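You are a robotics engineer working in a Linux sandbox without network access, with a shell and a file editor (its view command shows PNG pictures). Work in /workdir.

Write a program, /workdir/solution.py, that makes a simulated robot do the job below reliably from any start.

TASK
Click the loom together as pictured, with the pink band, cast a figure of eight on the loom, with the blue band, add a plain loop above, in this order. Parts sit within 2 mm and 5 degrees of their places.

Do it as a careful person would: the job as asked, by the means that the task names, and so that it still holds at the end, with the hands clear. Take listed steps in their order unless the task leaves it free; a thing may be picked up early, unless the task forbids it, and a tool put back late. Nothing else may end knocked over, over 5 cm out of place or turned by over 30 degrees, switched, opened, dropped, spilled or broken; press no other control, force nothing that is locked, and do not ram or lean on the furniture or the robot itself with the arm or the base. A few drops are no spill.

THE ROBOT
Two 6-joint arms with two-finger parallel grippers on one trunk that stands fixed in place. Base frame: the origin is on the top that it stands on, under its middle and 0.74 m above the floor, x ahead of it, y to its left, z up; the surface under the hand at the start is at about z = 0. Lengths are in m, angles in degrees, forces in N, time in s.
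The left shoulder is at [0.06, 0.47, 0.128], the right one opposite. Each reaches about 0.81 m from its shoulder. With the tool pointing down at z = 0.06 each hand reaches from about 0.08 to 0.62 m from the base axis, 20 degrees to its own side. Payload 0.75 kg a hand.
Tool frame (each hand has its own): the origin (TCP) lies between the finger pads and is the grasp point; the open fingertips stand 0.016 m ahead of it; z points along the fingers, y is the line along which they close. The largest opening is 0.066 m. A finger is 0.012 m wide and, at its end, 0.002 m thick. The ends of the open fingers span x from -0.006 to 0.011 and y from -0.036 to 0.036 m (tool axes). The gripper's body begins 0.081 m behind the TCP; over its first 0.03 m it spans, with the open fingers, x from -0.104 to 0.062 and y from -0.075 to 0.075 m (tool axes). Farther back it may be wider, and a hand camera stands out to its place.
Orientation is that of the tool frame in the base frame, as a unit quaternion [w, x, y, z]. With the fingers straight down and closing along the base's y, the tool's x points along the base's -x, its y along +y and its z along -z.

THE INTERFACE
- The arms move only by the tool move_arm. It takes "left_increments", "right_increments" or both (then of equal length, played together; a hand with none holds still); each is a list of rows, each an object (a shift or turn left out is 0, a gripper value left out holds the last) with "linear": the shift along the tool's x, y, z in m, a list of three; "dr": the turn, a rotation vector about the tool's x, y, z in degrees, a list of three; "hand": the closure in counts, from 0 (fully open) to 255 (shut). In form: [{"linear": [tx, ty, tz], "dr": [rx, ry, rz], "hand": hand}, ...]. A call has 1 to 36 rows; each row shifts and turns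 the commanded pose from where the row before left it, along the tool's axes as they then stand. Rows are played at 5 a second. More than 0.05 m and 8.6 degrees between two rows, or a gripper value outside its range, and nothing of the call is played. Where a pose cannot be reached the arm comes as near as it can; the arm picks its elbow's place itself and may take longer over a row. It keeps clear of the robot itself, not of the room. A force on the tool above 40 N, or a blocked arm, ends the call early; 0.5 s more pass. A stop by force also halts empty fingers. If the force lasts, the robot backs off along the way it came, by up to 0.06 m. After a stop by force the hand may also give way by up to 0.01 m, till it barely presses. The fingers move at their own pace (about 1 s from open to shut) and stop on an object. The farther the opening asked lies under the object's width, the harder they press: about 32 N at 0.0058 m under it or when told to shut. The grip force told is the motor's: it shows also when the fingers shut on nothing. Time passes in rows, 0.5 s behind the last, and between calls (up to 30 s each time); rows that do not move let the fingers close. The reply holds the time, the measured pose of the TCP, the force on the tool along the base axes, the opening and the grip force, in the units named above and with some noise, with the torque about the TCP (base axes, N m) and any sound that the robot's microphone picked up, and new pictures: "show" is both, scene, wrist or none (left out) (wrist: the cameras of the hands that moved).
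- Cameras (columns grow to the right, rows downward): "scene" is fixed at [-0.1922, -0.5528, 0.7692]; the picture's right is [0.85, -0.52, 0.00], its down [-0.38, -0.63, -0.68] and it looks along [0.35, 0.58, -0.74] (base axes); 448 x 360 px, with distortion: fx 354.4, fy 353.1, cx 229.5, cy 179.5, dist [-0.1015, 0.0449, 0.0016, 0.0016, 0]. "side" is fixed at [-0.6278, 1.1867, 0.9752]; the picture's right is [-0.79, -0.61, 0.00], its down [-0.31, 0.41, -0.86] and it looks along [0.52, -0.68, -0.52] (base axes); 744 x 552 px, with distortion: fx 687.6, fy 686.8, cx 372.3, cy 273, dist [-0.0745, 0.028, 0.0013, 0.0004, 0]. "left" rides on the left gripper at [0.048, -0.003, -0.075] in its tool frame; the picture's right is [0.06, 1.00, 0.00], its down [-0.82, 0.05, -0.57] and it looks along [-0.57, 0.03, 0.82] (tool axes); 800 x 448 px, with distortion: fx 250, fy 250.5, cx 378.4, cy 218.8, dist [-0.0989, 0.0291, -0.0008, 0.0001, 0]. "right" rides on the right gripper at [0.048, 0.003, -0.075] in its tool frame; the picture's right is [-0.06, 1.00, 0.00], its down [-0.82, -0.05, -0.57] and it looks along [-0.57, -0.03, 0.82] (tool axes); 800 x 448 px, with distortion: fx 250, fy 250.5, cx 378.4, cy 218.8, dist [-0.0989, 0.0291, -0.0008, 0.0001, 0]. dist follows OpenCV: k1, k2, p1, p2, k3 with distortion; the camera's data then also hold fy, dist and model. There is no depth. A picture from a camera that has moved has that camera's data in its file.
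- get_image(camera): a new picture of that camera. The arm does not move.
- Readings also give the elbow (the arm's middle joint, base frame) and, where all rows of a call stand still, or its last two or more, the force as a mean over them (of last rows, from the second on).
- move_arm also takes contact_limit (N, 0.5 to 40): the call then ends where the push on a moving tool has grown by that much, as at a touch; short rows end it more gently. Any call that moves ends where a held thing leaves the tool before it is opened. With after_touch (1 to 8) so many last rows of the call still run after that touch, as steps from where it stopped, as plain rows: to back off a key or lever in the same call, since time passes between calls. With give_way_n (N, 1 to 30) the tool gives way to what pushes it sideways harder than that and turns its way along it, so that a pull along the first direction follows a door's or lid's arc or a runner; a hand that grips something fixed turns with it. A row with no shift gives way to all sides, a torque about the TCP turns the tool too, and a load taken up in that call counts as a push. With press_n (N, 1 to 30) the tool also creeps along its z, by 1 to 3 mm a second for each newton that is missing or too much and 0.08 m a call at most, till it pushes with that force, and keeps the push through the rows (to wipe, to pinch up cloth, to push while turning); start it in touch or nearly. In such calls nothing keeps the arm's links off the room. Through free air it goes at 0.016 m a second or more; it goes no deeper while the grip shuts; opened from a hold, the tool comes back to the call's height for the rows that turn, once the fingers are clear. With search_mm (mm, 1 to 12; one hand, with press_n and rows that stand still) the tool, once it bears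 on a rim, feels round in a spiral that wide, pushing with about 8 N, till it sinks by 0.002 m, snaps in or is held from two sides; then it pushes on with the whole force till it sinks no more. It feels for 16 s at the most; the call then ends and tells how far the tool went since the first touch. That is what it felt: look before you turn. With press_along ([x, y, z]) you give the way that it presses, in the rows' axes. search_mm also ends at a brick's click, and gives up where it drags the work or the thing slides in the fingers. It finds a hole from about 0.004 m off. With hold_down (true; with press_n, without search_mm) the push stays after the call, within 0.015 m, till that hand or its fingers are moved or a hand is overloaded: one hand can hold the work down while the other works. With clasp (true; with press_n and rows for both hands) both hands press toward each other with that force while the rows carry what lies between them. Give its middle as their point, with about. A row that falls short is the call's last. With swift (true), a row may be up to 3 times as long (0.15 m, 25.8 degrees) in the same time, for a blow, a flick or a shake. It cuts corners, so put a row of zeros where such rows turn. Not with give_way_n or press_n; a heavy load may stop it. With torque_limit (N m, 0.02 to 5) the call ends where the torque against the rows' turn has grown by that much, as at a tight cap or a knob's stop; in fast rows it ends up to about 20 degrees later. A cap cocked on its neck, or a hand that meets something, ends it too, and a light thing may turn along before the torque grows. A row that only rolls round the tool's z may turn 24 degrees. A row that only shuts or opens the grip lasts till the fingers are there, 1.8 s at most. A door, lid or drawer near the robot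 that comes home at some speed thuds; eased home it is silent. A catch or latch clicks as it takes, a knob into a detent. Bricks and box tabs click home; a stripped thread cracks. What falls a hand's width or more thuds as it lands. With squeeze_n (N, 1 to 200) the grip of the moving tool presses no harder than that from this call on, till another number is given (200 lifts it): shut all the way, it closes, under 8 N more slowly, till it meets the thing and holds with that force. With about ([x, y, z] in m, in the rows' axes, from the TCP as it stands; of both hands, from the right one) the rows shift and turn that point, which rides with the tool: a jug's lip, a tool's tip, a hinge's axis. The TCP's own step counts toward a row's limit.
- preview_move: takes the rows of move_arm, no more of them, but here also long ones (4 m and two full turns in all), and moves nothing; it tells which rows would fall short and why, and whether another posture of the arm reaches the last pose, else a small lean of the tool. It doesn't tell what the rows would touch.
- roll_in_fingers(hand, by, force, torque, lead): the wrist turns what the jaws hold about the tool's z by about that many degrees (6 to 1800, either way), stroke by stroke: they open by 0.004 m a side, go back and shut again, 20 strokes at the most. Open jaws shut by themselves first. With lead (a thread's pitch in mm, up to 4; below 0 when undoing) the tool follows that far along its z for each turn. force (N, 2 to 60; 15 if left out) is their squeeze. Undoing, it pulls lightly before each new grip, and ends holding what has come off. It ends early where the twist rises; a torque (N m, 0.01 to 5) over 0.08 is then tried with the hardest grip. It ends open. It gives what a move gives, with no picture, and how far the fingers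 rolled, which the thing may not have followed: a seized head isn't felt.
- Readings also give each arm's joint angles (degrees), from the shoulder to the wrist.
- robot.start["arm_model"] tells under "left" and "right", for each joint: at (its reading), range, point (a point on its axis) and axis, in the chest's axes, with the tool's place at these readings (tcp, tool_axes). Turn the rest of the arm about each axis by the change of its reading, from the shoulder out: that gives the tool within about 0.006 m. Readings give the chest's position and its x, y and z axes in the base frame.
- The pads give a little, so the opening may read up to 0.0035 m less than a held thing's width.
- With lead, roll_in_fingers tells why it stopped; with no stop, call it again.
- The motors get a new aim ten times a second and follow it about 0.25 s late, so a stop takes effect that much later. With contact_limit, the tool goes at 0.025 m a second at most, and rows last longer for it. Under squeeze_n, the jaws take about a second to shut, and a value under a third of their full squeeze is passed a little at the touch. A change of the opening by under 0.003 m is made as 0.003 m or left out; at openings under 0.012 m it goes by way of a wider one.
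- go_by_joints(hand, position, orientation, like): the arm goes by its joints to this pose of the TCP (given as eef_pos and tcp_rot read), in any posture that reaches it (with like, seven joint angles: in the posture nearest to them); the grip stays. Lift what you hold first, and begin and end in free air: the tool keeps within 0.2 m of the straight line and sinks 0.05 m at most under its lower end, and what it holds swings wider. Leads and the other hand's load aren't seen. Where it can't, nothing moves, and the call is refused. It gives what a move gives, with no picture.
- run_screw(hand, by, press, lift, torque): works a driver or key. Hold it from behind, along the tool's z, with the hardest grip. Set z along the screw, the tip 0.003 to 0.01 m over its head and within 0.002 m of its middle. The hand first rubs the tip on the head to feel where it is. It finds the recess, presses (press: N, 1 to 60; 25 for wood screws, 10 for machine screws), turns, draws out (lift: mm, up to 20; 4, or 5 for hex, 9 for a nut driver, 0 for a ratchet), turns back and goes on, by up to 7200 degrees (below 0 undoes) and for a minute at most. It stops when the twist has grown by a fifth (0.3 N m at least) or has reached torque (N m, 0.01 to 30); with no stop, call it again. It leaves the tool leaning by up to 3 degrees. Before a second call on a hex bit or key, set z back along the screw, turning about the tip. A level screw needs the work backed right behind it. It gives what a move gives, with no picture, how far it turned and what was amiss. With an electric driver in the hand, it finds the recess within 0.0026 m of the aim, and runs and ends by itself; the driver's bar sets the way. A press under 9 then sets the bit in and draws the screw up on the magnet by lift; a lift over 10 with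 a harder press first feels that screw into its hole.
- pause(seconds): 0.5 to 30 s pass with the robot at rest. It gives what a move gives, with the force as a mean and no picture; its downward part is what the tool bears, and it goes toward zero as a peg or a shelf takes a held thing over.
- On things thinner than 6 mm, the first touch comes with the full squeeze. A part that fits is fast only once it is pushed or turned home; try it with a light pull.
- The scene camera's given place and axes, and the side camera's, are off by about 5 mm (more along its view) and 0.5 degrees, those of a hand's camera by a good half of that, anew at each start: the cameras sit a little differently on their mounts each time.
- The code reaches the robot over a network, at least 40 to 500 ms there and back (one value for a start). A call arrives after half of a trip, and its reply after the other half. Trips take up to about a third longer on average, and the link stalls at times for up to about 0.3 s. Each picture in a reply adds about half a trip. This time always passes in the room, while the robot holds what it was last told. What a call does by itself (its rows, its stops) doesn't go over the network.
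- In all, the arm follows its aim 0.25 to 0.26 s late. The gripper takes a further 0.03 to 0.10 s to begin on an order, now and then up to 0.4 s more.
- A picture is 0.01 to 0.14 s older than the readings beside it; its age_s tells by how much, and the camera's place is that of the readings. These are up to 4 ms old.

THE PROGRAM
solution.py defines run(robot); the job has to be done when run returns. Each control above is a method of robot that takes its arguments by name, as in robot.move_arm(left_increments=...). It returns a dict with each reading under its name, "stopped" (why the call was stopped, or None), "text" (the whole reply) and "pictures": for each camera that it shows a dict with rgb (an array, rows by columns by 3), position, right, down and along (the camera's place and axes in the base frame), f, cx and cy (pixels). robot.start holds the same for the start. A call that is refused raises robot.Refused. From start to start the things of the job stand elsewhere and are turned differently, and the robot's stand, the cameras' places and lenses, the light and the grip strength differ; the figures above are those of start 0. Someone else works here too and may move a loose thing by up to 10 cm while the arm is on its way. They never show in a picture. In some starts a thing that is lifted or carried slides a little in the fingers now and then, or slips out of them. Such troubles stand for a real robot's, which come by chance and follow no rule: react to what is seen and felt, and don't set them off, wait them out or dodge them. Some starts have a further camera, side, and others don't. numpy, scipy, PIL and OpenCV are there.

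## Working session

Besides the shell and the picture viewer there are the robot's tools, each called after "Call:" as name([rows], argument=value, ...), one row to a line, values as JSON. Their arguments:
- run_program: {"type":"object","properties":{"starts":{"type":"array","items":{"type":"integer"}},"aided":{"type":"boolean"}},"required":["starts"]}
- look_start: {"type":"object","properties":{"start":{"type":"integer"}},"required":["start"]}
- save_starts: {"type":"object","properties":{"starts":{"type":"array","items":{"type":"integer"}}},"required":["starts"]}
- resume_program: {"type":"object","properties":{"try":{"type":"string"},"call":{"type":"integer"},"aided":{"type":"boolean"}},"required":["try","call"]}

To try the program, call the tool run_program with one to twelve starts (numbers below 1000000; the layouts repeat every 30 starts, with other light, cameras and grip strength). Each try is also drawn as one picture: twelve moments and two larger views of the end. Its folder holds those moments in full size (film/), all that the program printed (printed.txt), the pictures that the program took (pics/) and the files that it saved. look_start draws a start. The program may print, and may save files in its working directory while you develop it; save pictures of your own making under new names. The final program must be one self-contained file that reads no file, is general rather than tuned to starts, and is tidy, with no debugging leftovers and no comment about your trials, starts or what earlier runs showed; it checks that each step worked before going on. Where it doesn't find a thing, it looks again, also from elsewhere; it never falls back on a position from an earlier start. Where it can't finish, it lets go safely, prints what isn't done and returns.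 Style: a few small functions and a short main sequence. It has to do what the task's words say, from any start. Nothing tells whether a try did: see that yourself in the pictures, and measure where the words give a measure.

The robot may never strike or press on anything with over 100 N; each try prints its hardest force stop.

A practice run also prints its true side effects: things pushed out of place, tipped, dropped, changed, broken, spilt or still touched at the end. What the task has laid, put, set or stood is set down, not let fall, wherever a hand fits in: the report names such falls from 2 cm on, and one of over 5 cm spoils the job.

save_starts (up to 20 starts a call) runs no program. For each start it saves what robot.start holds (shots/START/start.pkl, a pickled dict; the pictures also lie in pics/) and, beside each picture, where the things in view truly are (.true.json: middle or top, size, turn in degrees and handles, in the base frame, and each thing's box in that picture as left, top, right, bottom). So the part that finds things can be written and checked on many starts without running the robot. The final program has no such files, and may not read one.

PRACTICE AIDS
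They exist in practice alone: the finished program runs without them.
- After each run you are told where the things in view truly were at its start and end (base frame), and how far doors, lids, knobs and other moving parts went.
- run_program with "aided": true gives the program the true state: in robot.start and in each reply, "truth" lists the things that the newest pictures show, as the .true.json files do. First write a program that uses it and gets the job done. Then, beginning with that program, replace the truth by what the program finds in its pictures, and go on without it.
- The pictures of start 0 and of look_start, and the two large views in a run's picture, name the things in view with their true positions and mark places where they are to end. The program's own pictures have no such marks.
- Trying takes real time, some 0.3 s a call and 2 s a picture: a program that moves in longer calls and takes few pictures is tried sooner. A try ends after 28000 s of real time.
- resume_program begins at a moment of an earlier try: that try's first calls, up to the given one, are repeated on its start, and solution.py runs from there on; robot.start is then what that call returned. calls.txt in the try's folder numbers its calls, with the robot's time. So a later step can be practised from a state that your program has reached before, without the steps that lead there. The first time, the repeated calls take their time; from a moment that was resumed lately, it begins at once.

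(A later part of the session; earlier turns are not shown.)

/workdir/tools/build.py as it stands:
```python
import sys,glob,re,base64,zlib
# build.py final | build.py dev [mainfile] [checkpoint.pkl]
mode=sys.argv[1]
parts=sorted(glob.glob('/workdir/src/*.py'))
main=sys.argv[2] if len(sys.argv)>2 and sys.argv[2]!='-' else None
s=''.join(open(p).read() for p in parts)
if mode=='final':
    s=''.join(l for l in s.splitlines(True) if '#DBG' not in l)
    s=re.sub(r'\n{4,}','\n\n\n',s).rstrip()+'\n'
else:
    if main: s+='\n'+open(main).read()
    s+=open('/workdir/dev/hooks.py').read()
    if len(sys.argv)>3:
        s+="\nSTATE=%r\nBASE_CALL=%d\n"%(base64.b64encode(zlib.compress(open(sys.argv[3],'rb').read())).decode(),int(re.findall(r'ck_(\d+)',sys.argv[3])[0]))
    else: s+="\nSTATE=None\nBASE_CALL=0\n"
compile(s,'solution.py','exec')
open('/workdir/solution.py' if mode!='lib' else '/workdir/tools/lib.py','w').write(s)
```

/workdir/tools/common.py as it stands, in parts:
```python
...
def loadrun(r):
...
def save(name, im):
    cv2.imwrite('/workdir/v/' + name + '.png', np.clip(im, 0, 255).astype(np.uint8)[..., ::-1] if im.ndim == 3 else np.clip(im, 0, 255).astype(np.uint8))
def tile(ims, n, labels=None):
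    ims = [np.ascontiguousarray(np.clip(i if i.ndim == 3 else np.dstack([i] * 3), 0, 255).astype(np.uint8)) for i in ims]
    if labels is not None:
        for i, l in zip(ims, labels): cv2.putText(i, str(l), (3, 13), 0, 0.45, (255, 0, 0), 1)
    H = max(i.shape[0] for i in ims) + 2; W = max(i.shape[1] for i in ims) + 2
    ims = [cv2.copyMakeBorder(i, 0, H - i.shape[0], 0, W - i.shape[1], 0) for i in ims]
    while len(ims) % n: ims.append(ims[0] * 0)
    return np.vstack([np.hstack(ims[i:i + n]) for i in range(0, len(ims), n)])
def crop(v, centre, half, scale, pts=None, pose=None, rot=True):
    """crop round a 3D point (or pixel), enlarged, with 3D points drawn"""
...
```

View /workdir/start0/pics/000_scene.png

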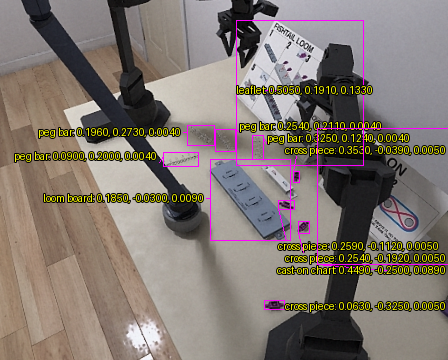

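View /workdir/start0/pics/000_side.png

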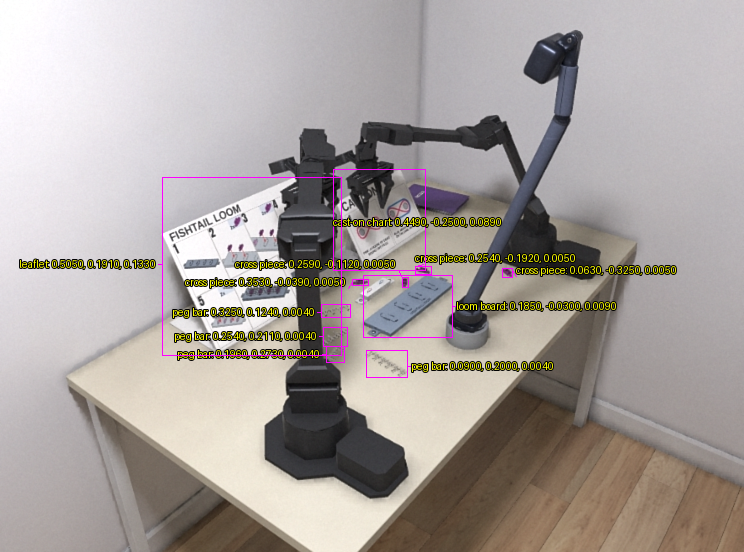

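```bash
cd /workdir; for s in 2 3; do echo == $s; grep -v push runs/036_start$s/dbg.txt | cut -c1-220; done
```

```text
== 2
calib 26 24 55
found [('c', array([  81.12, -181.7 ])), ('c', array([ 283.89, -235.94])), ('c', array([ 101.43, -345.03])), ('c', array([138.28,  31.84])), ('p', array([158. , 361.5])), ('p', array([220.8 , 247.47])), ('p', array([298.
  ck before cross piece 1 64
cross piece 1 left [138.28  31.84] -> [238.35 109.02] -0.0 tilt 0.0
  located l15 203 [-0.02 -0.54 -0.01  0.    0.   -0.38]
  down 7 [ 0.33  0.64 -1.62] [ 0.23 -0.59  0.12] [ 0.1 -1.   0.9]
  down 3 [0.71 0.16 0.43] [-0.18  0.04  0.03] [-0.6 -0.5  1.3]
  gripped 0.0128 [-0.52 -0.7  -0.52 -0.19 -0.02  0.03] [ 0.45 -1.7   0.11]
  tweak 117 [ 0.76 -0.06 -0.54]
  in hand l16 116 [-0.12 -0.01 -1.54  0.12  1.13  0.58]
  landed 4 [-0.36  0.59  0.16  0.94  1.68  0.42] [-1.5  2.9  3.2]
   [call 105 t=212.4] None ['heard: snap']
  tweak 151 [-0.62 -0.38  1.26]
  seated True l17 209 [-1.02 -0.29  2.59  0.53  0.75  0.2 ]
  ck before cross piece 2 109
cross piece 1 right [  81.12 -181.7 ] -> [238.15  49.02] -0.0 tilt 0.0
  located r15 203 [-0.76  0.29 -0.   -0.    0.   -0.23]
  down 3 [0.19 1.14 0.07] [ 0.37 -0.14  0.28] [ 0.  -0.9  1.7]
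  gripped 0.0128 [ 0.16 -1.08 -0.06  0.41 -0.2   0.07] [0.02 2.09 0.01]
  tweak 194 [0.7  0.17 0.19]
  in hand r16 112 [-0.05  0.27 -1.27 -0.18  1.12  0.12]
  landed 5 [-0.28  0.65  0.91 -0.56  1.42  0.35] [0.4 0.7 5.9]
   [call 143 t=265.1] None ['heard: snap']
  tweak 237 [ 0.58 -0.37  0.13]
  seated True r17 221 [-0.08  0.13  0.53 -0.32  0.97  0.07]
  ck before cross piece 3 148
cross piece 1 right [ 283.89 -235.94] -> [237.96 -10.98] -0.0 tilt 0.0
  located r18 219 [-0.85  0.53 -0.   -0.    0.   -0.12]
  down 3 [0.29 0.3  0.19] [ 0.22 -0.22 -0.04] [-0.9  0.3  0.7]
  gripped 0.0128 [ 0.38 -0.66 -0.39  0.25 -0.17  0.09] [ 0.31 -0.05 -0.11]
  tweak 193 [-0.18  0.25  0.05]
  in hand r19 110 [-0.23  0.18 -0.73 -0.31  0.56 -0.11]
  landed 4 [ 0.27 -0.07  1.06 -0.05 -0.02  0.06] [ 0.2 -0.4  4.5]
   [call 174 t=309.1] None ['heard: snap']
  tweak 233 [ 0.25 -0.1  -0.28]
  seated True r20 220 [-0.14  0.15  0.67 -0.22  1.06 -0.06]
  ck before cross piece 4 178
cross piece 2 right [ 101.43 -345.03] -> [304.   4.] -90.0 tilt 30.0
  located r21 202 [-2.15 -0.79  0.    0.   -0.   -1.25]
  down 2 [-1.    0.73  0.07] [-0.01  0.14  0.06] [ 0.3 -0.6  7.7]
  gripped 0.0134 [-0.43  1.07 -0.42  0.05  0.24  0.  ] [ 0.15 -1.15  1.97]
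  carried r22 89 [ 0.04  0.2  -0.14  0.64 -2.19  0.1 ] 0.0134
  put [-0.03 -0.19  0.93  0.31 -0.53  0.03] [-1.9 -2.3  4.1]
  ck put down 208
cross piece 1 right [303.72   4.3 ] -> [237.76 -70.98] -0.0 tilt 0.0
  located r23 217 [-1.2   1.37 -0.   -0.    0.    0.47]
  down 3 [0.19 0.2  0.19] [ 0.19 -0.16 -0.06] [-0.3 -1.6  1.1]
  gripped 0.0128 [ 0.37  0.38 -0.51  0.18 -0.16 -0.06] [-1.68 -2.5  -0.23]
  tweak 178 [-0.11  0.35  0.27]
  in hand r24 118 [-0.31  0.18 -1.   -0.34  1.03 -0.13]
  landed 5 [-0.05 -0.02  0.85 -0.32  0.04 -0.07] [0.5 0.  6.1]
   [call 237 t=392.5] None ['heard: snap']
  tweak 225 [ 0.16 -0.07 -0.39]
  seated True r25 225 [-0.13  0.41  0.24 -0.15  1.14  0.06]
  ck before peg bar 1 241
peg bar 2 left [158.  361.5] -> [304.   4.] 90.0 tilt 47.0
  located l18 0.21750615833135967 [ 2.85 -0.   -1.4   0.   -1.49  0.  ]
  down 4 [-0.28  0.25  0.19] [-0.05 -0.04  0.11] [-1.5  1.9  3.9]
  gripped 0.0241 [-0.22 -0.47  0.09  0.23 -0.02  0.3 ] [ 1.14 -2.25  1.62]
   [call 269 t=430.5] stopped in row 24 (left hand): the held thing left the tool; the commanded pose is now the measured one []
TROUBLE 269 the left arm was stopped (stopped in row 24 (left hand): the held thing left the tool; the commanded pose is now the measured one) 0.0 [261.   143.33  53.31]  [-0.0341, -0.4659, 0.419]
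left joints allow a turn about the tool's z of: [190.0, -150.0]
chest position: [0.0001, -0.0001, 0.1281]
chest axes: [[1.0, 0.0, 0.0], [0.0, 1.0, 0.0], [0.0, 0.0, 1.0]]
stopped in row 24 (left hand): the held thing left the tool; the commanded pose is now the measured one
  ck trouble 269
found [('p', array([220.8 , 247.47])), ('p', array([300.66, 382.31])), ('p', array([386.09, 258.25])), ('p', array([268.6 , 165.85]))]
peg bar 2 left [300.66 382.31] -> [176.   4.] -90.0 tilt 42.0
  located l25 0.13768599765009515 [-1.07 -0.   -1.31 -0.    1.11  0.  ]
  down 3 [ 1.75 -1.84  3.2 ] [-0.91  0.04 -0.54] [-1.7  0.6  5.6]
  down 4 [ 0.54 -1.51  1.09] [-0.47  0.08  0.38] [-1.4  0.5  6.3]
  down 3 [ 0.8  -1.39  0.94] [-0.41  0.22 -0.36] [-5.1  1.9 10.5]
  gripped 0.0241 [ 0.79  1.29 -0.72 -0.21  0.22 -0.4 ] [-0.37  1.67  0.61]
  carried l26 0.07717681558907774 [ 1.01 -0.27 -0.93 -0.8   2.86  1.46] 0.0231
  put [-8.63  1.53 -4.99 -0.07 -0.58  0.51] [-1.9  4.4  5.7]
  ck put down 330
peg bar 1 left [173.99   2.29] -> [254.95  78.97] -90.0 tilt 0.0
  located l27 0.06173291833444883 [ 3.62 -3.15 -0.    0.    0.    1.75]
  down 3 [-0.12 -0.2   0.39] [-0.05 -0.05 -0.08] [-0.9  3.7  0.1]
  gripped 0.008 [ 0.33 -0.2  -0.48 -0.02  0.11 -0.08] [-0.48  1.24 -0.15]
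  tweak 97 [0.3  0.16 0.45]
  in hand l28 0.021950347022650085 None
TROUBLE 346 a peg bar was lost 0.008 [255.96  75.82  47.45] 
  ck trouble 346
== 3
calib 28 26 49
found [('c', array([  66.45, -197.3 ])), ('c', array([ 369.34, -222.63])), ('c', array([ 407.17, -316.89])), ('c', array([ 445.02, -214.06])), ('p', array([127.2 , -87.47])), ('p', array([344.94,  20.92])), ('p', array([
  ck before cross piece 1 64
cross piece 1 right [  66.45 -197.3 ] -> [289.62 -40.88] 0.0 tilt 0.0
  located r15 214 [-0.   -0.57 -0.01 -0.    0.   -0.14]
  down 3 [0.13 1.08 0.49] [ 0.16 -0.3   0.19] [-0.1 -1.6  0.2]
  gripped 0.0128 [-1.26  0.32 -0.61  0.37 -0.39 -0.21] [ 0.1   1.13 -0.44]
  tweak 176 [ 0.47 -0.1  -0.11]
  in hand r16 119 [ 0.07  0.08 -1.07 -0.56  0.88 -0.03]
  landed 2 [-0.29 -0.13  0.4  -0.08 -0.05  0.16] [2.1 3.9 4.6]
   [call 85 t=235.9] None ['heard: snap']
  tweak 220 [0.19 0.02 0.12]
  seated True r17 225 [-0.19  0.27  0.06 -0.    0.91  0.23]
  ck before cross piece 2 89
cross piece 1 right [ 369.34 -222.63] -> [ 289.62 -100.88] 0.0 tilt 0.0
  located r18 268 [-1.07 -0.22 -0.   -0.    0.    0.38]
  down 2 [-0.76 -1.82 -1.13] [-0.48  0.07 -0.01] [ 2.8  2.9 -0.7]
  down 4 [-0.56 -0.11  0.44] [ 0.03 -0.21  0.31] [-1.   0.4  0.3]
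  gripped 0.0128 [-0.45  0.61 -0.34  0.   -0.22  0.3 ] [1.08 0.77 0.03]
  tweak 222 [-0.26  0.05  0.1 ]
  in hand r19 113 [ 0.14  0.07 -0.74 -0.55  0.42 -0.35]
  landed 7 [ 0.04  0.08  0.69 -0.32  0.42 -0.03] [-0.3 -0.1  5.1]
   [call 119 t=298.6] None ['heard: snap']
  tweak 244 [0.61 0.02 0.26]
  seated True r20 223 [-0.02  0.29  0.18 -0.33  0.77 -0.56]
  ck before cross piece 3 123
cross piece 1 right [ 407.17 -316.89] -> [ 289.63 -160.88] 0.0 tilt 0.0
  located r21 226 [ 0.79 -0.12 -0.   -0.    0.    0.82]
  down 2 [-0.16 -0.75 -0.57] [-0.19  0.34  0.05] [-1.5 -1.2  0.3]
  gripped 0.0128 [ 0.8  -0.74  0.27 -0.08  0.34  0.1 ] [-0.48 -0.03 -0.2 ]
  tweak 206 [-0.34  0.31 -0.19]
  in hand r22 108 [ 0.01  0.09 -0.66 -0.39  0.07 -0.21]
  landed 5 [-0.42  0.27  1.26 -0.16  0.41 -0.18] [-0.5  0.6  4.3]
   [call 149 t=353.1] None ['heard: snap']
  tweak 243 [ 0.47 -0.42 -0.04]
  seated True r23 227 [ 0.05  0.14 -0.01 -0.43  0.7  -0.35]
  ck before cross piece 4 153
cross piece 1 right [ 445.02 -214.06] -> [ 289.63 -220.88] 0.0 tilt 0.0
  located r24 216 [ 0.3  -1.21 -0.   -0.    0.   -0.35]
  down 5 [-0.06  0.03  0.21] [-0.31  0.07  0.1 ] [-1.9 -1.4  1.2]
  gripped 0.0128 [ 0.05 -0.06 -0.21 -0.31  0.07  0.01] [ 0.07  0.18 -0.18]
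   [call 167 t=386.2] stopped in row 5 (right hand): the held thing left the tool; the commanded pose is now the measured one []
TROUBLE 167 the right arm was stopped (stopped in row 5 (right hand): the held thing left the tool; the commanded pose is now the measured one) 0.0 [ 292.76 -221.03   49.59] t_elbow: [0.122, -0.4038, 0.4199]
right joints allow a turn about the tool's z of: [130.0, -220.0]
chest position: [0.0, 0.0, 0.128]
chest axes: [[1.0, 0.0, 0.0], [0.0, 1.0, 0.0], [0.0, 0.0, 1.0]]
stopped in row 5 (right hand): the held thing left the tool; the commanded pose is now the measured one
  ck trouble 167
found [('p', array([129.2 , -87.47])), ('p', array([183.53, 126.43])), ('p', array([346.94,  20.92])), ('p', array([342.51, 179.6 ]))]
found [('p', array([127.2 , -87.47])), ('p', array([183.53, 126.43])), ('p', array([344.94,  20.92])), ('p', array([342.51, 179.6 ]))]
found [('p', array([127.2 , -87.47])), ('p', array([183.53, 126.43])), ('p', array([344.94,  20.92])), ('p', array([342.51, 179.6 ]))]
found [('p', array([127.2 , -87.47])), ('p', array([183.53, 126.43])), ('p', array([344.94,  20.92])), ('p', array([342.51, 179.6 ]))]
found [('p', array([127.2 , -87.47])), ('p', array([344.94,  20.92])), ('p', array([183.53, 126.43])), ('p', array([342.51, 179.6 ]))]
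found [('p', array([127.2 , -87.47])), ('p', array([183.53, 126.43])), ('p', array([344.94,  20.92])), ('p', array([342.51, 179.6 ]))]
found [('p', array([129.2 , -87.47])), ('p', array([183.53, 126.43])), ('p', array([344.94,  20.92])), ('p', array([342.51, 179.6 ]))]
found [('p', array([129.2 , -87.47])), ('p', array([183.53, 126.43])), ('p', array([346.94,  20.92])), ('p', array([342.51, 179.6 ]))]
```

```bash
cd /workdir; for s in 4 5 6; do echo == $s; grep -v push runs/036_start$s/dbg.txt | grep -v "ck \|tweak\|heard" | cut -c1-200; done
```

```text
== 4
calib 26 24 42
found [('c', array([322.41, -81.12])), ('c', array([ 354.89, -152.87])), ('c', array([ 106.08, -276.58])), ('c', array([385.52,  47.7 ])), ('p', array([238.68, 228.51])), ('p', array([244.34, 330.96])
cross piece 1 left [385.52  47.7 ] -> [233.73 107.41] -0.0 tilt 0.0
  located l15 214 [-0.11  0.11 -0.01  0.    0.   -0.68]
  down 3 [-1.61  1.2  -1.87] [-0.07 -0.19  0.1 ] [-2.5  2.3 -0.5]
  down 2 [-0.35 -1.05  0.05] [-0.13 -0.3   0.04] [-2.3  2.5  0.5]
  gripped 0.0127 [ 1.1   0.77 -0.26 -0.12 -0.34  0.08] [-1.77  2.29 -0.31]
  in hand l16 110 [-0.36 -0.01 -1.04  0.11 -0.42  0.26]
  landed 6 [-0.39  0.45  0.14  0.45  0.18  0.07] [0.1 2.1 1.1]
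  seated True l17 216 [-0.76 -0.16  1.7   0.77  0.7  -0.14]
cross piece 1 right [322.41 -81.12] -> [233.46  47.41] -0.0 tilt 0.0
  located r15 212 [-0.21  0.35 -0.   -0.    0.   -0.95]
  down 5 [0.24 0.4  0.32] [ 0.13  0.   -0.02] [-0.1 -0.5  1.4]
  gripped 0.0127 [ 0.27 -0.78 -0.47  0.17  0.02 -0.04] [-0.64 -1.16 -0.19]
  in hand r16 116 [ 0.12  0.12 -0.5   0.04  1.06 -0.18]
  landed 10 [-0.03  0.35  0.78  0.04  0.22 -0.12] [-1.8 -6.1  4.6]
  seated True r17 218 [-0.14  0.44  0.85 -0.38  0.86 -0.25]
cross piece 1 right [ 354.89 -152.87] -> [233.19 -12.59] -0.0 tilt 0.0
  located r18 227 [ 0.19 -0.22 -0.   -0.    0.   -0.13]
  down 2 [ 0.25  0.45 -0.91] [-0.02  0.86 -0.28] [-2.  -1.8  0.7]
  gripped 0.0127 [-0.35  0.26  1.17 -0.03  0.81 -0.5 ] [2.28 2.36 1.41]
  in hand r19 115 [-0.11  0.11 -0.44 -0.22 -0.13  0.34]
  landed 4 [ 0.11 -0.08  0.37 -0.5   0.05  0.12] [-1.9 -3.9  2.4]
  seated True r20 217 [ 0.05  0.01  0.45 -0.19  0.88 -0.06]
cross piece 1 right [ 106.08 -276.58] -> [232.92 -72.59] -0.0 tilt 0.0
  located r21 229 [-1.15 -1.2  -0.    0.    0.   -0.61]
  down 3 [-0.78  0.74  0.36] [-0.03 -0.17  0.14] [-0.5 -1.6  1.3]
  gripped 0.0127 [-1.01  0.85 -0.44  0.04 -0.19 -0.15] [0.   1.35 1.37]
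  in hand r22 123 [-0.39  0.12 -0.94 -0.2   0.67 -0.21]
  landed 6 [ 0.35  0.63  0.47  0.17 -0.32  0.12] [-0.5 -0.6  1. ]
  seated True r23 217 [-0.07  0.23  0.31 -0.26  0.84 -0.08]
peg bar 2 left [238.68 228.51] -> [304.   4.] 90.0 tilt 47.0
  located l18 0.19962935468940946 [ 0.9  -0.    0.14  0.   -0.29  0.  ]
  down 4 [-0.87  0.2   0.08] [-0.18 -0.14  0.  ] [-0.4  2.   0.9]
  gripped 0.0242 [ 0.1   1.08 -0.99 -0.21 -0.17 -0.01] [0.17 0.74 0.02]
   [call 212 t=446.1] stopped in row 14 (left hand): the force on the tool passed its limit at 43 N (the readings are from after the stop); the commanded pose is now the measured one []
TROUBLE 212 the left arm was stopped (stopped in row 14 (left hand): the force on the tool passed its limit at 43 N (the readings are from after the stop); the commanded pose is now the measured one) 
chest position: [-0.0, -0.0, 0.128]
chest axes: [[1.0, 0.0, 0.0], [0.0, 1.0, 0.0], [0.0, 0.0, 1.0]]
stops so far: 1, the hardest at 43 N
stopped in row 14 (left hand): the force on the tool passed its limit at 43 N (the readings are from after the stop); the commanded pose is now the measured one
== 5
calib 26 26 54
found [('c', array([ 331.79, -202.89])), ('c', array([ 379.35, -126.4 ])), ('c', array([383.23, 142.07])), ('c', array([ 425.71, -176.13])), ('p', array([384.39, 221.25])), ('p', array([220.6 , 233.85
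cross piece 1 left [383.23 142.07] -> [281.03 109.56] -0.0 tilt 0.0
  located l15 221 [-0.28 -0.3  -0.    0.    0.    0.63]
  down 6 [-0.72  0.89 -2.56] [ 0.61 -0.26 -0.02] [-1.8  2.3 -0.2]
  down 3 [-0.03  0.74  0.06] [ 0.71 -0.3   0.04] [-2.   2.1  0.5]
  gripped 0.0129 [ 0.38 -0.5  -0.14  0.55 -0.33  0.03] [ 1.25 -1.55  1.18]
  in hand l16 112 [-0.87  0.18 -0.46  0.64  0.21  0.33]
  landed 6 [ 0.02  0.04  0.73  0.24 -0.01  0.24] [-2.5  1.8  4.7]
  seated True l17 216 [-0.88  0.07  1.48 -0.06  0.76 -0.04]
cross piece 1 right [ 331.79 -202.89] -> [281.    49.56] -0.0 tilt 0.0
  located r15 225 [-0.46  0.5  -0.   -0.    0.   -0.75]
  down 6 [ 0.12 -0.19 -0.87] [-0.19 -0.1   0.03] [-2.3 -1.7 -0.2]
  gripped 0.0129 [ 0.21 -0.05  0.74 -0.18  0.04  0.15] [ 0.18  0.09 -0.06]
  in hand r16 113 [ 0.13  0.32 -0.56 -0.18  0.81 -0.51]
  landed 3 [-0.28 -0.03  0.5   0.17 -0.41  0.26] [-0.1 -0.2  1.2]
  seated True r17 232 [-0.19  0.1   0.34 -0.3   0.77 -0.12]
cross piece 1 right [ 379.35 -126.4 ] -> [280.96 -10.44] -0.0 tilt 0.0
  located r18 223 [-0.1  -0.53 -0.   -0.    0.   -0.39]
  down 4 [-0.27 -0.04  0.49] [-0.16 -0.08 -0.09] [-1.  -1.2  1.4]
  gripped 0.0129 [ 0.56 -0.1  -0.51 -0.04  0.07 -0.09] [0.49 0.85 0.58]
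  in hand r19 109 [-0.09  0.29 -0.48 -0.23  0.53  0.1 ]
  landed 6 [ 0.24 -0.08  1.18 -0.19  0.11  0.03] [-1.1 -2.2  4.4]
  seated True r20 228 [-0.15  0.25  0.53 -0.17  0.67 -0.4 ]
cross piece 1 right [ 425.71 -176.13] -> [280.93 -70.44] -0.0 tilt 0.0
  located r21 214 [ 0.11 -0.57 -0.01 -0.    0.    0.52]
  down 3 [-1.29 -0.28 -1.68] [-0.04  0.48 -0.16] [-2.7 -1.7  0.3]
  down 4 [-0.02  0.18  0.28] [0.03 0.07 0.01] [ 2.1  1.6 -1.8]
  gripped 0.0129 [-0.21  0.04 -0.06  0.13 -0.02  0.04] [ 0.35  0.43 -0.14]
  in hand r22 117 [ 0.04  0.35 -1.16 -0.13  1.24 -0.23]
  landed 9 [-0.26  0.47  1.07 -0.22 -0.05  0.2 ] [-0.7 -1.7  6.1]
  seated True r23 220 [-0.08  0.33  0.18 -0.36  1.16 -0.08]
peg bar 2 left [384.39 221.25] -> [352.   4.] 90.0 tilt 47.0
  located l18 0.22450185697279124 [ 0.1   0.    0.59  0.   -0.25 -0.  ]
  down 5 [-0.13 -0.7   0.47] [-0.08  0.09  0.09] [-0.2  1.6  0.9]
  gripped 0.0241 [ 0.1  -0.21 -0.95 -0.05  0.11 -0.13] [-0.15  0.11  0.55]
  carried l19 0.24743389626699386 [ 1.27 -0.8  -0.64 -1.6   1.92  0.21] 0.0241
  put [ 0.33 -1.02  0.83  0.51  0.01  0.32] [-1.9  3.9  4.5]
peg bar 1 left [352.82   5.28] -> [297.71  79.55] -90.0 tilt 0.0
  located l20 0.1271135298327133 [-0.61 -0.74  0.    0.    0.    0.91]
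  down 2 [-0.76  0.57  0.24] [-0.25 -0.34  0.06] [-0.9  3.5  0.3]
  gripped 0.0079 [-0.66  0.84 -0.45 -0.29 -0.39  0.06] [-1.19  2.08 -0.1 ]
  in hand l21 0.10953079671572441 [ 0.33 -0.19 -0.41  0.37  0.32 -0.77]
  landed 6 [-1.28 -0.59  1.54 -0.31  0.64 -0.14] [-0.5  0.2  4.6]
  seated True l22 0.11273389979731385 [-1.19 -0.54 -1.1  -0.13 -0.32  0.42]
peg bar 2 left [220.6  233.85] -> [208.   4.] 90.0 tilt 42.0
  located l23 0.13649853543363488 [-0.87 -0.    2.82 -0.   -1.63 -0.  ]
  down 4 [ 0.29 -0.71  1.44] [ 0.07 -0.07  0.24] [-1.8  1.9  4.2]
  gripped 0.0241 [ 1.53 -0.75 -0.93  0.06 -0.04  0.4 ] [ 0.44 -0.2  -0.32]
   [call 295 t=479.9] stopped in row 16 (left hand): the force on the tool passed its limit at 54 N (the readings are from after the stop); the commanded pose is now the measured one []
TROUBLE 295 the left arm was stopped (stopped in row 16 (left hand): the force on the tool passed its limit at 54 N (the readings are from after the stop); the commanded pose is now the measured one) 
chest axes: [[1.0, -0.0001, 0.0], [0.0001, 1.0, 0.0], [0.0, 0.0, 1.0]]
stops so far: 1, the hardest at 54 N
stopped in row 16 (left hand): the force on the tool passed its limit at 54 N (the readings are from after the stop); the commanded pose is now the measured one
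== 6
calib 26 26 63
found [('c', array([  40.68, -151.88])), ('c', array([ 138.35, -229.83])), ('c', array([390.18,  85.82])), ('c', array([  68.25, -332.15])), ('p', array([259.99, 338.27])), ('p', array([ 91.4 , 142.15
cross piece 1 left [390.18  85.82] -> [234.59 112.32] 0.0 tilt 0.0
  located l15 220 [-0.66 -0.39 -0.01  0.    0.   -0.22]
  down 2 [-1.12  0.6  -1.  ] [ 0.48 -0.67  0.22] [-1.8  3.8 -0.3]
  gripped 0.0128 [-1.08 -0.44  1.67  0.55 -0.74  0.22] [-0.36  0.07 -0.15]
  in hand l16 122 [-0.44 -0.21 -2.45 -0.6   0.91 -0.73]
  landed 6 [-0.05 -0.04  1.1   0.12  0.34  0.22] [-2.4  3.2  4.2]
  seated True l17 210 [-0.15 -0.04  0.61 -0.1   0.79  0.69]
cross piece 1 right [  40.68 -151.88] -> [234.69  52.32] 0.0 tilt 0.0
  located r15 258 [-0.27  0.32 -0.01 -0.    0.   -0.68]
  down 2 [-0.03 -1.05 -0.09] [-0.92 -0.16  0.01] [ 1.2 -3.   0.2]
  gripped 0.0128 [-0.32  0.68 -0.11 -0.89 -0.17  0.29] [ 0.34 -0.19 -0.17]
  in hand r16 117 [-0.18  0.04 -1.37  0.03  1.11 -0.54]
  landed 3 [-0.16  0.39  1.55  0.14 -0.02  0.01] [1.2 3.7 9.6]
  seated True r17 213 [-0.15  0.5   0.98 -0.2   0.74 -0.05]
cross piece 1 right [ 138.35 -229.83] -> [234.79  -7.68] 0.0 tilt 0.0
  located r18 228 [ 0.16 -0.21  0.   -0.    0.   -0.35]
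  down 3 [-0.73  0.4  -0.09] [-0.12  0.06  0.04] [-0.6 -1.3  0. ]
  gripped 0.0128 [-0.76  0.74  0.04 -0.11  0.04  0.03] [-0.05  0.01  0.06]
  in hand r19 124 [-0.21 -0.05  0.09 -0.5   0.53 -0.43]
  landed 5 [ 0.42  0.39  0.56  0.09 -0.17  0.16] [-0.7 -2.5  3. ]
  seated True r20 224 [-0.05  0.05  0.57 -0.37  1.    0.12]
cross piece 2 right [  68.25 -332.15] -> [304.   4.] 90.0 tilt 0.0
  located r21 0 None
TROUBLE 186 a cross piece is not where it was 0.0498 [  73.8  -320.13   50.73] 
found [('p', array([259.99, 338.27])), ('p', array([324.76, 163.3 ])), ('p', array([ 89.4 , 142.15])), ('p', array([392.51, 167.6 ]))]
found [('p', array([259.99, 338.27])), ('p', array([324.76, 163.3 ])), ('p', array([ 89.4 , 142.15])), ('p', array([392.51, 169.6 ]))]
found [('p', array([259.99, 338.27])), ('p', array([324.76, 163.3 ])), ('p', array([ 89.4 , 142.15])), ('p', array([392.51, 167.6 ]))]
found [('p', array([259.99, 338.27])), ('p', array([324.76, 163.3 ])), ('p', array([ 89.4 , 142.15])), ('p', array([392.51, 169.6 ]))]
found [('p', array([259.99, 338.27])), ('p', array([324.76, 163.3 ])), ('p', array([ 91.4 , 142.15])), ('p', array([392.51, 167.6 ]))]
found [('p', array([259.99, 338.27])), ('p', array([324.76, 163.3 ])), ('p', array([ 89.4 , 142.15])), ('p', array([392.51, 167.6 ]))]
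found [('p', array([259.99, 338.27])), ('p', array([324.76, 163.3 ])), ('p', array([ 89.4 , 142.15])), ('p', array([392.51, 169.6 ]))]
found [('p', array([259.99, 338.27])), ('p', array([324.76, 163.3 ])), ('p', array([ 89.4 , 142.15])), ('p', array([392.51, 167.6 ]))]
```

```bash
cd /workdir; python tools/build.py lib; cat > tools/t50.py <<'E'
from common import *
log,V=loadrun('036_start2')
for n,tr in log['truth']:
    if 290<n<346:
        for t in tr if isinstance(tr,list) else tr['things']:
            if 'bar' in t['name'] and (t['centre'][1]>0.33 or t['centre'][0]<0.2): print(n,t['centre'],t.get('size'),t.get('turn'), {k:v for k,v in t.items() if k not in('centre','size','turn','name','box')})
print([(k,v.call) for k,v in V.items() if v.call>290])
for i,(k,kw,o) in enumerate(log['calls']):
    if 296<i<331 and k=='move_arm' and 'left_increments' in kw: print(i+1,len(kw['left_increments']),o['left_eef_pos'],o['left_wrist_force'],o.get('left_mean force'),o['left_width'])
E
cd tools; python t50.py | cut -c1-200
```

```text
291 [0.287, 0.38, 0.004] [0.109, 0.009, 0.023] None {'yaw': -67.0, 'tilt': 92, 'foot_top_z': [-0.001, 0.009]}
292 [0.287, 0.38, 0.004] [0.109, 0.009, 0.023] None {'yaw': -67.0, 'tilt': 92, 'foot_top_z': [-0.001, 0.009]}
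293 [0.287, 0.38, 0.004] [0.109, 0.009, 0.023] None {'yaw': -67.0, 'tilt': 92, 'foot_top_z': [-0.001, 0.009]}
294 [0.287, 0.38, 0.004] [0.109, 0.009, 0.023] None {'yaw': -67.0, 'tilt': 92, 'foot_top_z': [-0.001, 0.009]}
295 [0.287, 0.38, 0.004] [0.109, 0.009, 0.023] None {'yaw': -67.0, 'tilt': 92, 'foot_top_z': [-0.001, 0.009]}
296 [0.287, 0.38, 0.004] [0.109, 0.009, 0.023] None {'yaw': -67.0, 'tilt': 92, 'foot_top_z': [-0.001, 0.009]}
297 [0.287, 0.38, 0.004] [0.109, 0.009, 0.023] None {'yaw': -67.0, 'tilt': 92, 'foot_top_z': [-0.001, 0.009]}
298 [0.287, 0.38, 0.004] [0.109, 0.009, 0.023] None {'yaw': -67.0, 'tilt': 92, 'foot_top_z': [-0.001, 0.009]}
299 [0.287, 0.38, 0.004] [0.109, 0.009, 0.023] None {'yaw': -67.0, 'tilt': 92, 'foot_top_z': [-0.001, 0.009]}
300 [0.287, 0.38, 0.004] [0.109, 0.009, 0.023] None {'yaw': -67.0, 'tilt': 92, 'foot_top_z': [-0.001, 0.009]}
301 [0.287, 0.38, 0.004] [0.109, 0.009, 0.023] None {'yaw': -67.0, 'tilt': 92, 'foot_top_z': [-0.001, 0.009]}
302 [0.287, 0.38, 0.004] [0.109, 0.009, 0.023] None {'yaw': -67.0, 'tilt': 92, 'foot_top_z': [-0.001, 0.009]}
303 [0.287, 0.38, 0.004] [0.109, 0.009, 0.023] None {'yaw': -67.0, 'tilt': 92, 'foot_top_z': [-0.001, 0.009]}
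304 [0.287, 0.38, 0.004] [0.109, 0.009, 0.023] None {'yaw': -67.0, 'tilt': 92, 'foot_top_z': [-0.001, 0.009]}
305 [0.287, 0.38, 0.004] [0.109, 0.009, 0.023] None {'yaw': -67.0, 'tilt': 92, 'foot_top_z': [-0.001, 0.009]}
306 [0.287, 0.38, 0.004] [0.109, 0.009, 0.023] None {'yaw': -67.0, 'tilt': 92, 'foot_top_z': [-0.001, 0.009]}
307 [0.287, 0.38, 0.004] [0.109, 0.009, 0.023] None {'yaw': -67.0, 'tilt': 92, 'foot_top_z': [-0.001, 0.009]}
308 [0.287, 0.38, 0.004] [0.109, 0.009, 0.023] None {'yaw': -67.0, 'tilt': 92, 'foot_top_z': [-0.001, 0.009]}
309 [0.287, 0.38, 0.004] [0.109, 0.009, 0.023] None {'yaw': -67.0, 'tilt': 92, 'foot_top_z': [-0.001, 0.009]}
310 [0.287, 0.38, 0.004] [0.109, 0.009, 0.023] None {'yaw': -67.0, 'tilt': 92, 'foot_top_z': [-0.001, 0.009]}
311 [0.287, 0.38, 0.005] [0.109, 0.009, 0.023] None {'yaw': -67.0, 'tilt': 90, 'foot_top_z': [0.0, 0.009]}
312 [0.287, 0.38, 0.005] [0.109, 0.009, 0.023] None {'yaw': -67.0, 'tilt': 90, 'foot_top_z': [0.0, 0.009]}
313 [0.287, 0.38, 0.005] [0.109, 0.009, 0.023] None {'yaw': -67.0, 'tilt': 90, 'foot_top_z': [0.0, 0.009]}
314 [0.287, 0.38, 0.005] [0.109, 0.009, 0.023] None {'yaw': -67.0, 'tilt': 90, 'foot_top_z': [0.0, 0.009]}
315 [0.287, 0.38, 0.005] [0.109, 0.009, 0.023] None {'yaw': -67.0, 'tilt': 90, 'foot_top_z': [0.0, 0.009]}
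316 [0.287, 0.38, 0.005] [0.109, 0.009, 0.023] None {'yaw': -67.0, 'tilt': 90, 'foot_top_z': [0.0, 0.009]}
317 [0.287, 0.38, 0.005] [0.109, 0.009, 0.023] None {'yaw': -67.0, 'tilt': 90, 'foot_top_z': [0.0, 0.009]}
318 [0.288, 0.38, 0.005] [0.109, 0.009, 0.023] None {'yaw': -67.0, 'tilt': 90, 'foot_top_z': [0.0, 0.009]}
319 [0.288, 0.379, 0.004] [0.109, 0.009, 0.023] None {'yaw': -67.0, 'tilt': 92, 'foot_top_z': [-0.001, 0.009]}
320 [0.288, 0.38, 0.005] [0.109, 0.009, 0.023] None {'yaw': -67.0, 'tilt': 90, 'foot_top_z': [0.0, 0.009]}
321 [0.288, 0.38, 0.005] [0.109, 0.009, 0.023] None {'yaw': -67.0, 'tilt': 90, 'foot_top_z': [0.0, 0.009]}
322 [0.289, 0.378, 0.005] [0.109, 0.009, 0.023] None {'yaw': -66.0, 'tilt': 90, 'foot_top_z': [0.0, 0.009]}
323 [0.289, 0.378, 0.028] [0.109, 0.009, 0.023] None {'yaw': -66.0, 'tilt': 90, 'foot_top_z': [0.023, 0.032]}
324 [0.18, 0.006, 0.028] [0.109, 0.009, 0.023] None {'yaw': -64.0, 'tilt': 9, 'foot_top_z': [0.016, 0.04]}
325 [0.18, 0.006, 0.028] [0.109, 0.009, 0.023] None {'yaw': -64.0, 'tilt': 9, 'foot_top_z': [0.015, 0.04]}
326 [0.179, 0.002, 0.022] [0.109, 0.009, 0.023] None {'yaw': -61.0, 'tilt': 7, 'foot_top_z': [0.008, 0.036]}
327 [0.179, 0.001, 0.023] [0.109, 0.009, 0.023] None {'yaw': -60.0, 'tilt': 7, 'foot_top_z': [0.008, 0.037]}
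328 [0.163, -0.003, 0.004] [0.109, 0.009, 0.023] None {'yaw': -81.0, 'tilt': 92, 'foot_top_z': [-0.001, 0.009]}
329 [0.163, -0.003, 0.004] [0.109, 0.009, 0.023] None {'yaw': -81.0, 'tilt': 92, 'foot_top_z': [-0.001, 0.009]}
330 [0.163, -0.003, 0.004] [0.109, 0.009, 0.023] None {'yaw': -81.0, 'tilt': 92, 'foot_top_z': [-0.001, 0.009]}
331 [0.163, -0.003, 0.004] [0.109, 0.009, 0.023] None {'yaw': -81.0, 'tilt': 92, 'foot_top_z': [-0.001, 0.009]}
332 [0.163, -0.003, 0.004] [0.109, 0.009, 0.023] None {'yaw': -81.0, 'tilt': 92, 'foot_top_z': [-0.001, 0.009]}
333 [0.163, -0.003, 0.004] [0.109, 0.009, 0.023] None {'yaw': -81.0, 'tilt': 92, 'foot_top_z': [-0.001, 0.009]}
334 [0.163, -0.003, 0.004] [0.109, 0.009, 0.023] None {'yaw': -81.0, 'tilt': 92, 'foot_top_z': [-0.001, 0.009]}
335 [0.163, -0.003, 0.004] [0.109, 0.009, 0.023] None {'yaw': -81.0, 'tilt': 92, 'foot_top_z': [-0.001, 0.009]}
336 [0.163, -0.003, 0.004] [0.109, 0.009, 0.023] None {'yaw': -81.0, 'tilt': 92, 'foot_top_z': [-0.001, 0.009]}
337 [0.163, -0.003, 0.004] [0.109, 0.009, 0.023] None {'yaw': -81.0, 'tilt': 92, 'foot_top_z': [-0.001, 0.009]}
338 [0.163, -0.003, 0.004] [0.109, 0.009, 0.023] None {'yaw': -81.0, 'tilt': 92, 'foot_top_z': [-0.001, 0.009]}
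339 [0.163, -0.003, 0.004] [0.109, 0.009, 0.023] None {'yaw': -81.0, 'tilt': 92, 'foot_top_z': [-0.001, 0.009]}
340 [0.163, -0.002, 0.004] [0.109, 0.009, 0.023] None {'yaw': -81.0, 'tilt': 92, 'foot_top_z': [-0.001, 0.009]}
341 [0.161, -0.002, 0.005] [0.109, 0.009, 0.023] None {'yaw': -89.0, 'tilt': 90, 'foot_top_z': [0.0, 0.009]}
342 [0.16, 0.001, 0.022] [0.109, 0.009, 0.023] None {'yaw': -89.0, 'tilt': 90, 'foot_top_z': [0.016, 0.027]}
343 [0.161, -0.002, 0.029] [0.109, 0.009, 0.023] None {'yaw': -89.0, 'tilt': 90, 'foot_top_z': [0.024, 0.034]}
[('r28', 291), ('r29', 293), ('r30', 295), ('r31', 297), ('l25', 304), ('l26', 325), ('l27', 334), ('l28', 346)]
303 31 [0.2622, 0.3849, 0.0305] [0.0, 0.0, 2.3] None 0.034
304 1 [0.262, 0.3846, 0.0304] [0.5, 0.7, 2.5] [0.17, 0.02, 1.95] 0.034
305 2 [0.2719, 0.386, 0.0247] [-2.0, 1.5, 0.8] None 0.034
306 2 [0.2748, 0.3848, 0.0262] [-1.0, 0.9, -0.5] None 0.034
307 2 [0.2733, 0.3857, 0.0247] [1.4, -2.0, -1.5] None 0.034
308 5 [0.273, 0.3863, 0.0176] [-0.2, 0.4, 1.8] None 0.034
309 2 [0.2762, 0.3832, 0.0176] [1.8, -2.4, -1.2] None 0.034
310 2 [0.276, 0.3848, 0.0158] [0.2, 0.4, 2.0] None 0.034
311 2 [0.2759, 0.3843, 0.015] [-1.7, 0.6, 5.6] None 0.0338
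312 2 [0.2747, 0.3845, 0.0181] [0.4, 0.5, -3.1] None 0.034
313 2 [0.2743, 0.3854, 0.0146] [0.5, -0.4, 1.1] None 0.034
314 2 [0.2735, 0.386, 0.0133] [-1.1, -0.8, 1.8] None 0.034
315 2 [0.2747, 0.3847, 0.0136] [1.0, -0.6, 0.5] None 0.034
316 2 [0.2748, 0.3846, 0.0129] [-1.4, 0.5, 6.3] None 0.034
317 5 [0.2738, 0.386, 0.0173] [1.2, -0.4, -2.9] None 0.034
318 2 [0.2771, 0.3826, 0.0178] [0.4, 0.3, 1.0] None 0.034
319 2 [0.2757, 0.3842, 0.0147] [-1.7, 0.5, 1.4] None 0.034
320 2 [0.2751, 0.3848, 0.0127] [-5.1, 1.9, 10.5] None 0.034
321 1 [0.2751, 0.3848, 0.0127] [0.2, 2.2, 2.1] None 0.034
322 3 [0.2748, 0.385, 0.0128] [-0.3, 1.6, 0.4] [-0.37, 1.67, 0.61] 0.0241
323 6 [0.2737, 0.3844, 0.035] [0.4, -0.3, -3.7] None 0.0241
324 24 [0.1869, 0.007, 0.0521] [-0.2, 1.2, 1.6] None 0.0231
325 1 [0.1868, 0.007, 0.052] [-1.6, 1.1, 1.6] [-0.58, 1.16, 0.8] 0.0231
326 5 [0.1856, 0.0032, 0.0462] [-1.9, 4.4, 5.7] None 0.0227
327 1 [0.1857, 0.0026, 0.0467] [-2.0, 3.7, 0.4] None 0.0227
328 3 [0.1865, 0.0017, 0.048] [-2.2, 4.2, 0.1] [-2.56, 3.98, 0.12] 0.0336
329 6 [0.1871, 0.0008, 0.069] [0.0, -0.6, -2.5] None 0.0336
330 2 [0.1863, 0.0022, 0.0754] [3.6, -6.1, -1.4] None 0.0336
```

```bash
cd /workdir/tools; cat > t51.py <<'E'
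from common import *
log,V=loadrun('036_start2')
for n,tr in log['truth']:
    if n in (268,269,275):
        for t in tr if isinstance(tr,list) else tr['things']:
            if 'bar' in t['name']: print(n,t['centre'],t['yaw'],t['tilt'],t['foot_top_z'])
names=['l19','l20','l22','r27']
save('a',tile([crop(V[k],[0.255,0.13,0.017],(100,75),3.5) for k in names],2,names))
E
python t51.py
```

```text
268 [0.287, 0.38, 0.004] -67.0 92 [-0.001, 0.009]
268 [0.218, 0.236, 0.004] -6.0 92 [-0.001, 0.009]
268 [0.158, 0.353, 0.029] -1.0 92 [0.024, 0.034]
268 [0.377, 0.269, 0.004] -149.0 92 [-0.001, 0.009]
269 [0.287, 0.38, 0.004] -67.0 92 [-0.001, 0.009]
269 [0.218, 0.236, 0.004] -6.0 92 [-0.001, 0.009]
269 [0.27, 0.174, 0.011] 154.0 0 [0.0, 0.023]
269 [0.377, 0.269, 0.004] -149.0 92 [-0.001, 0.009]
275 [0.287, 0.38, 0.004] -67.0 92 [-0.001, 0.009]
275 [0.218, 0.236, 0.004] -6.0 92 [-0.001, 0.009]
275 [0.27, 0.174, 0.011] 154.0 0 [0.0, 0.023]
275 [0.377, 0.269, 0.004] -149.0 92 [-0.001, 0.009]
```

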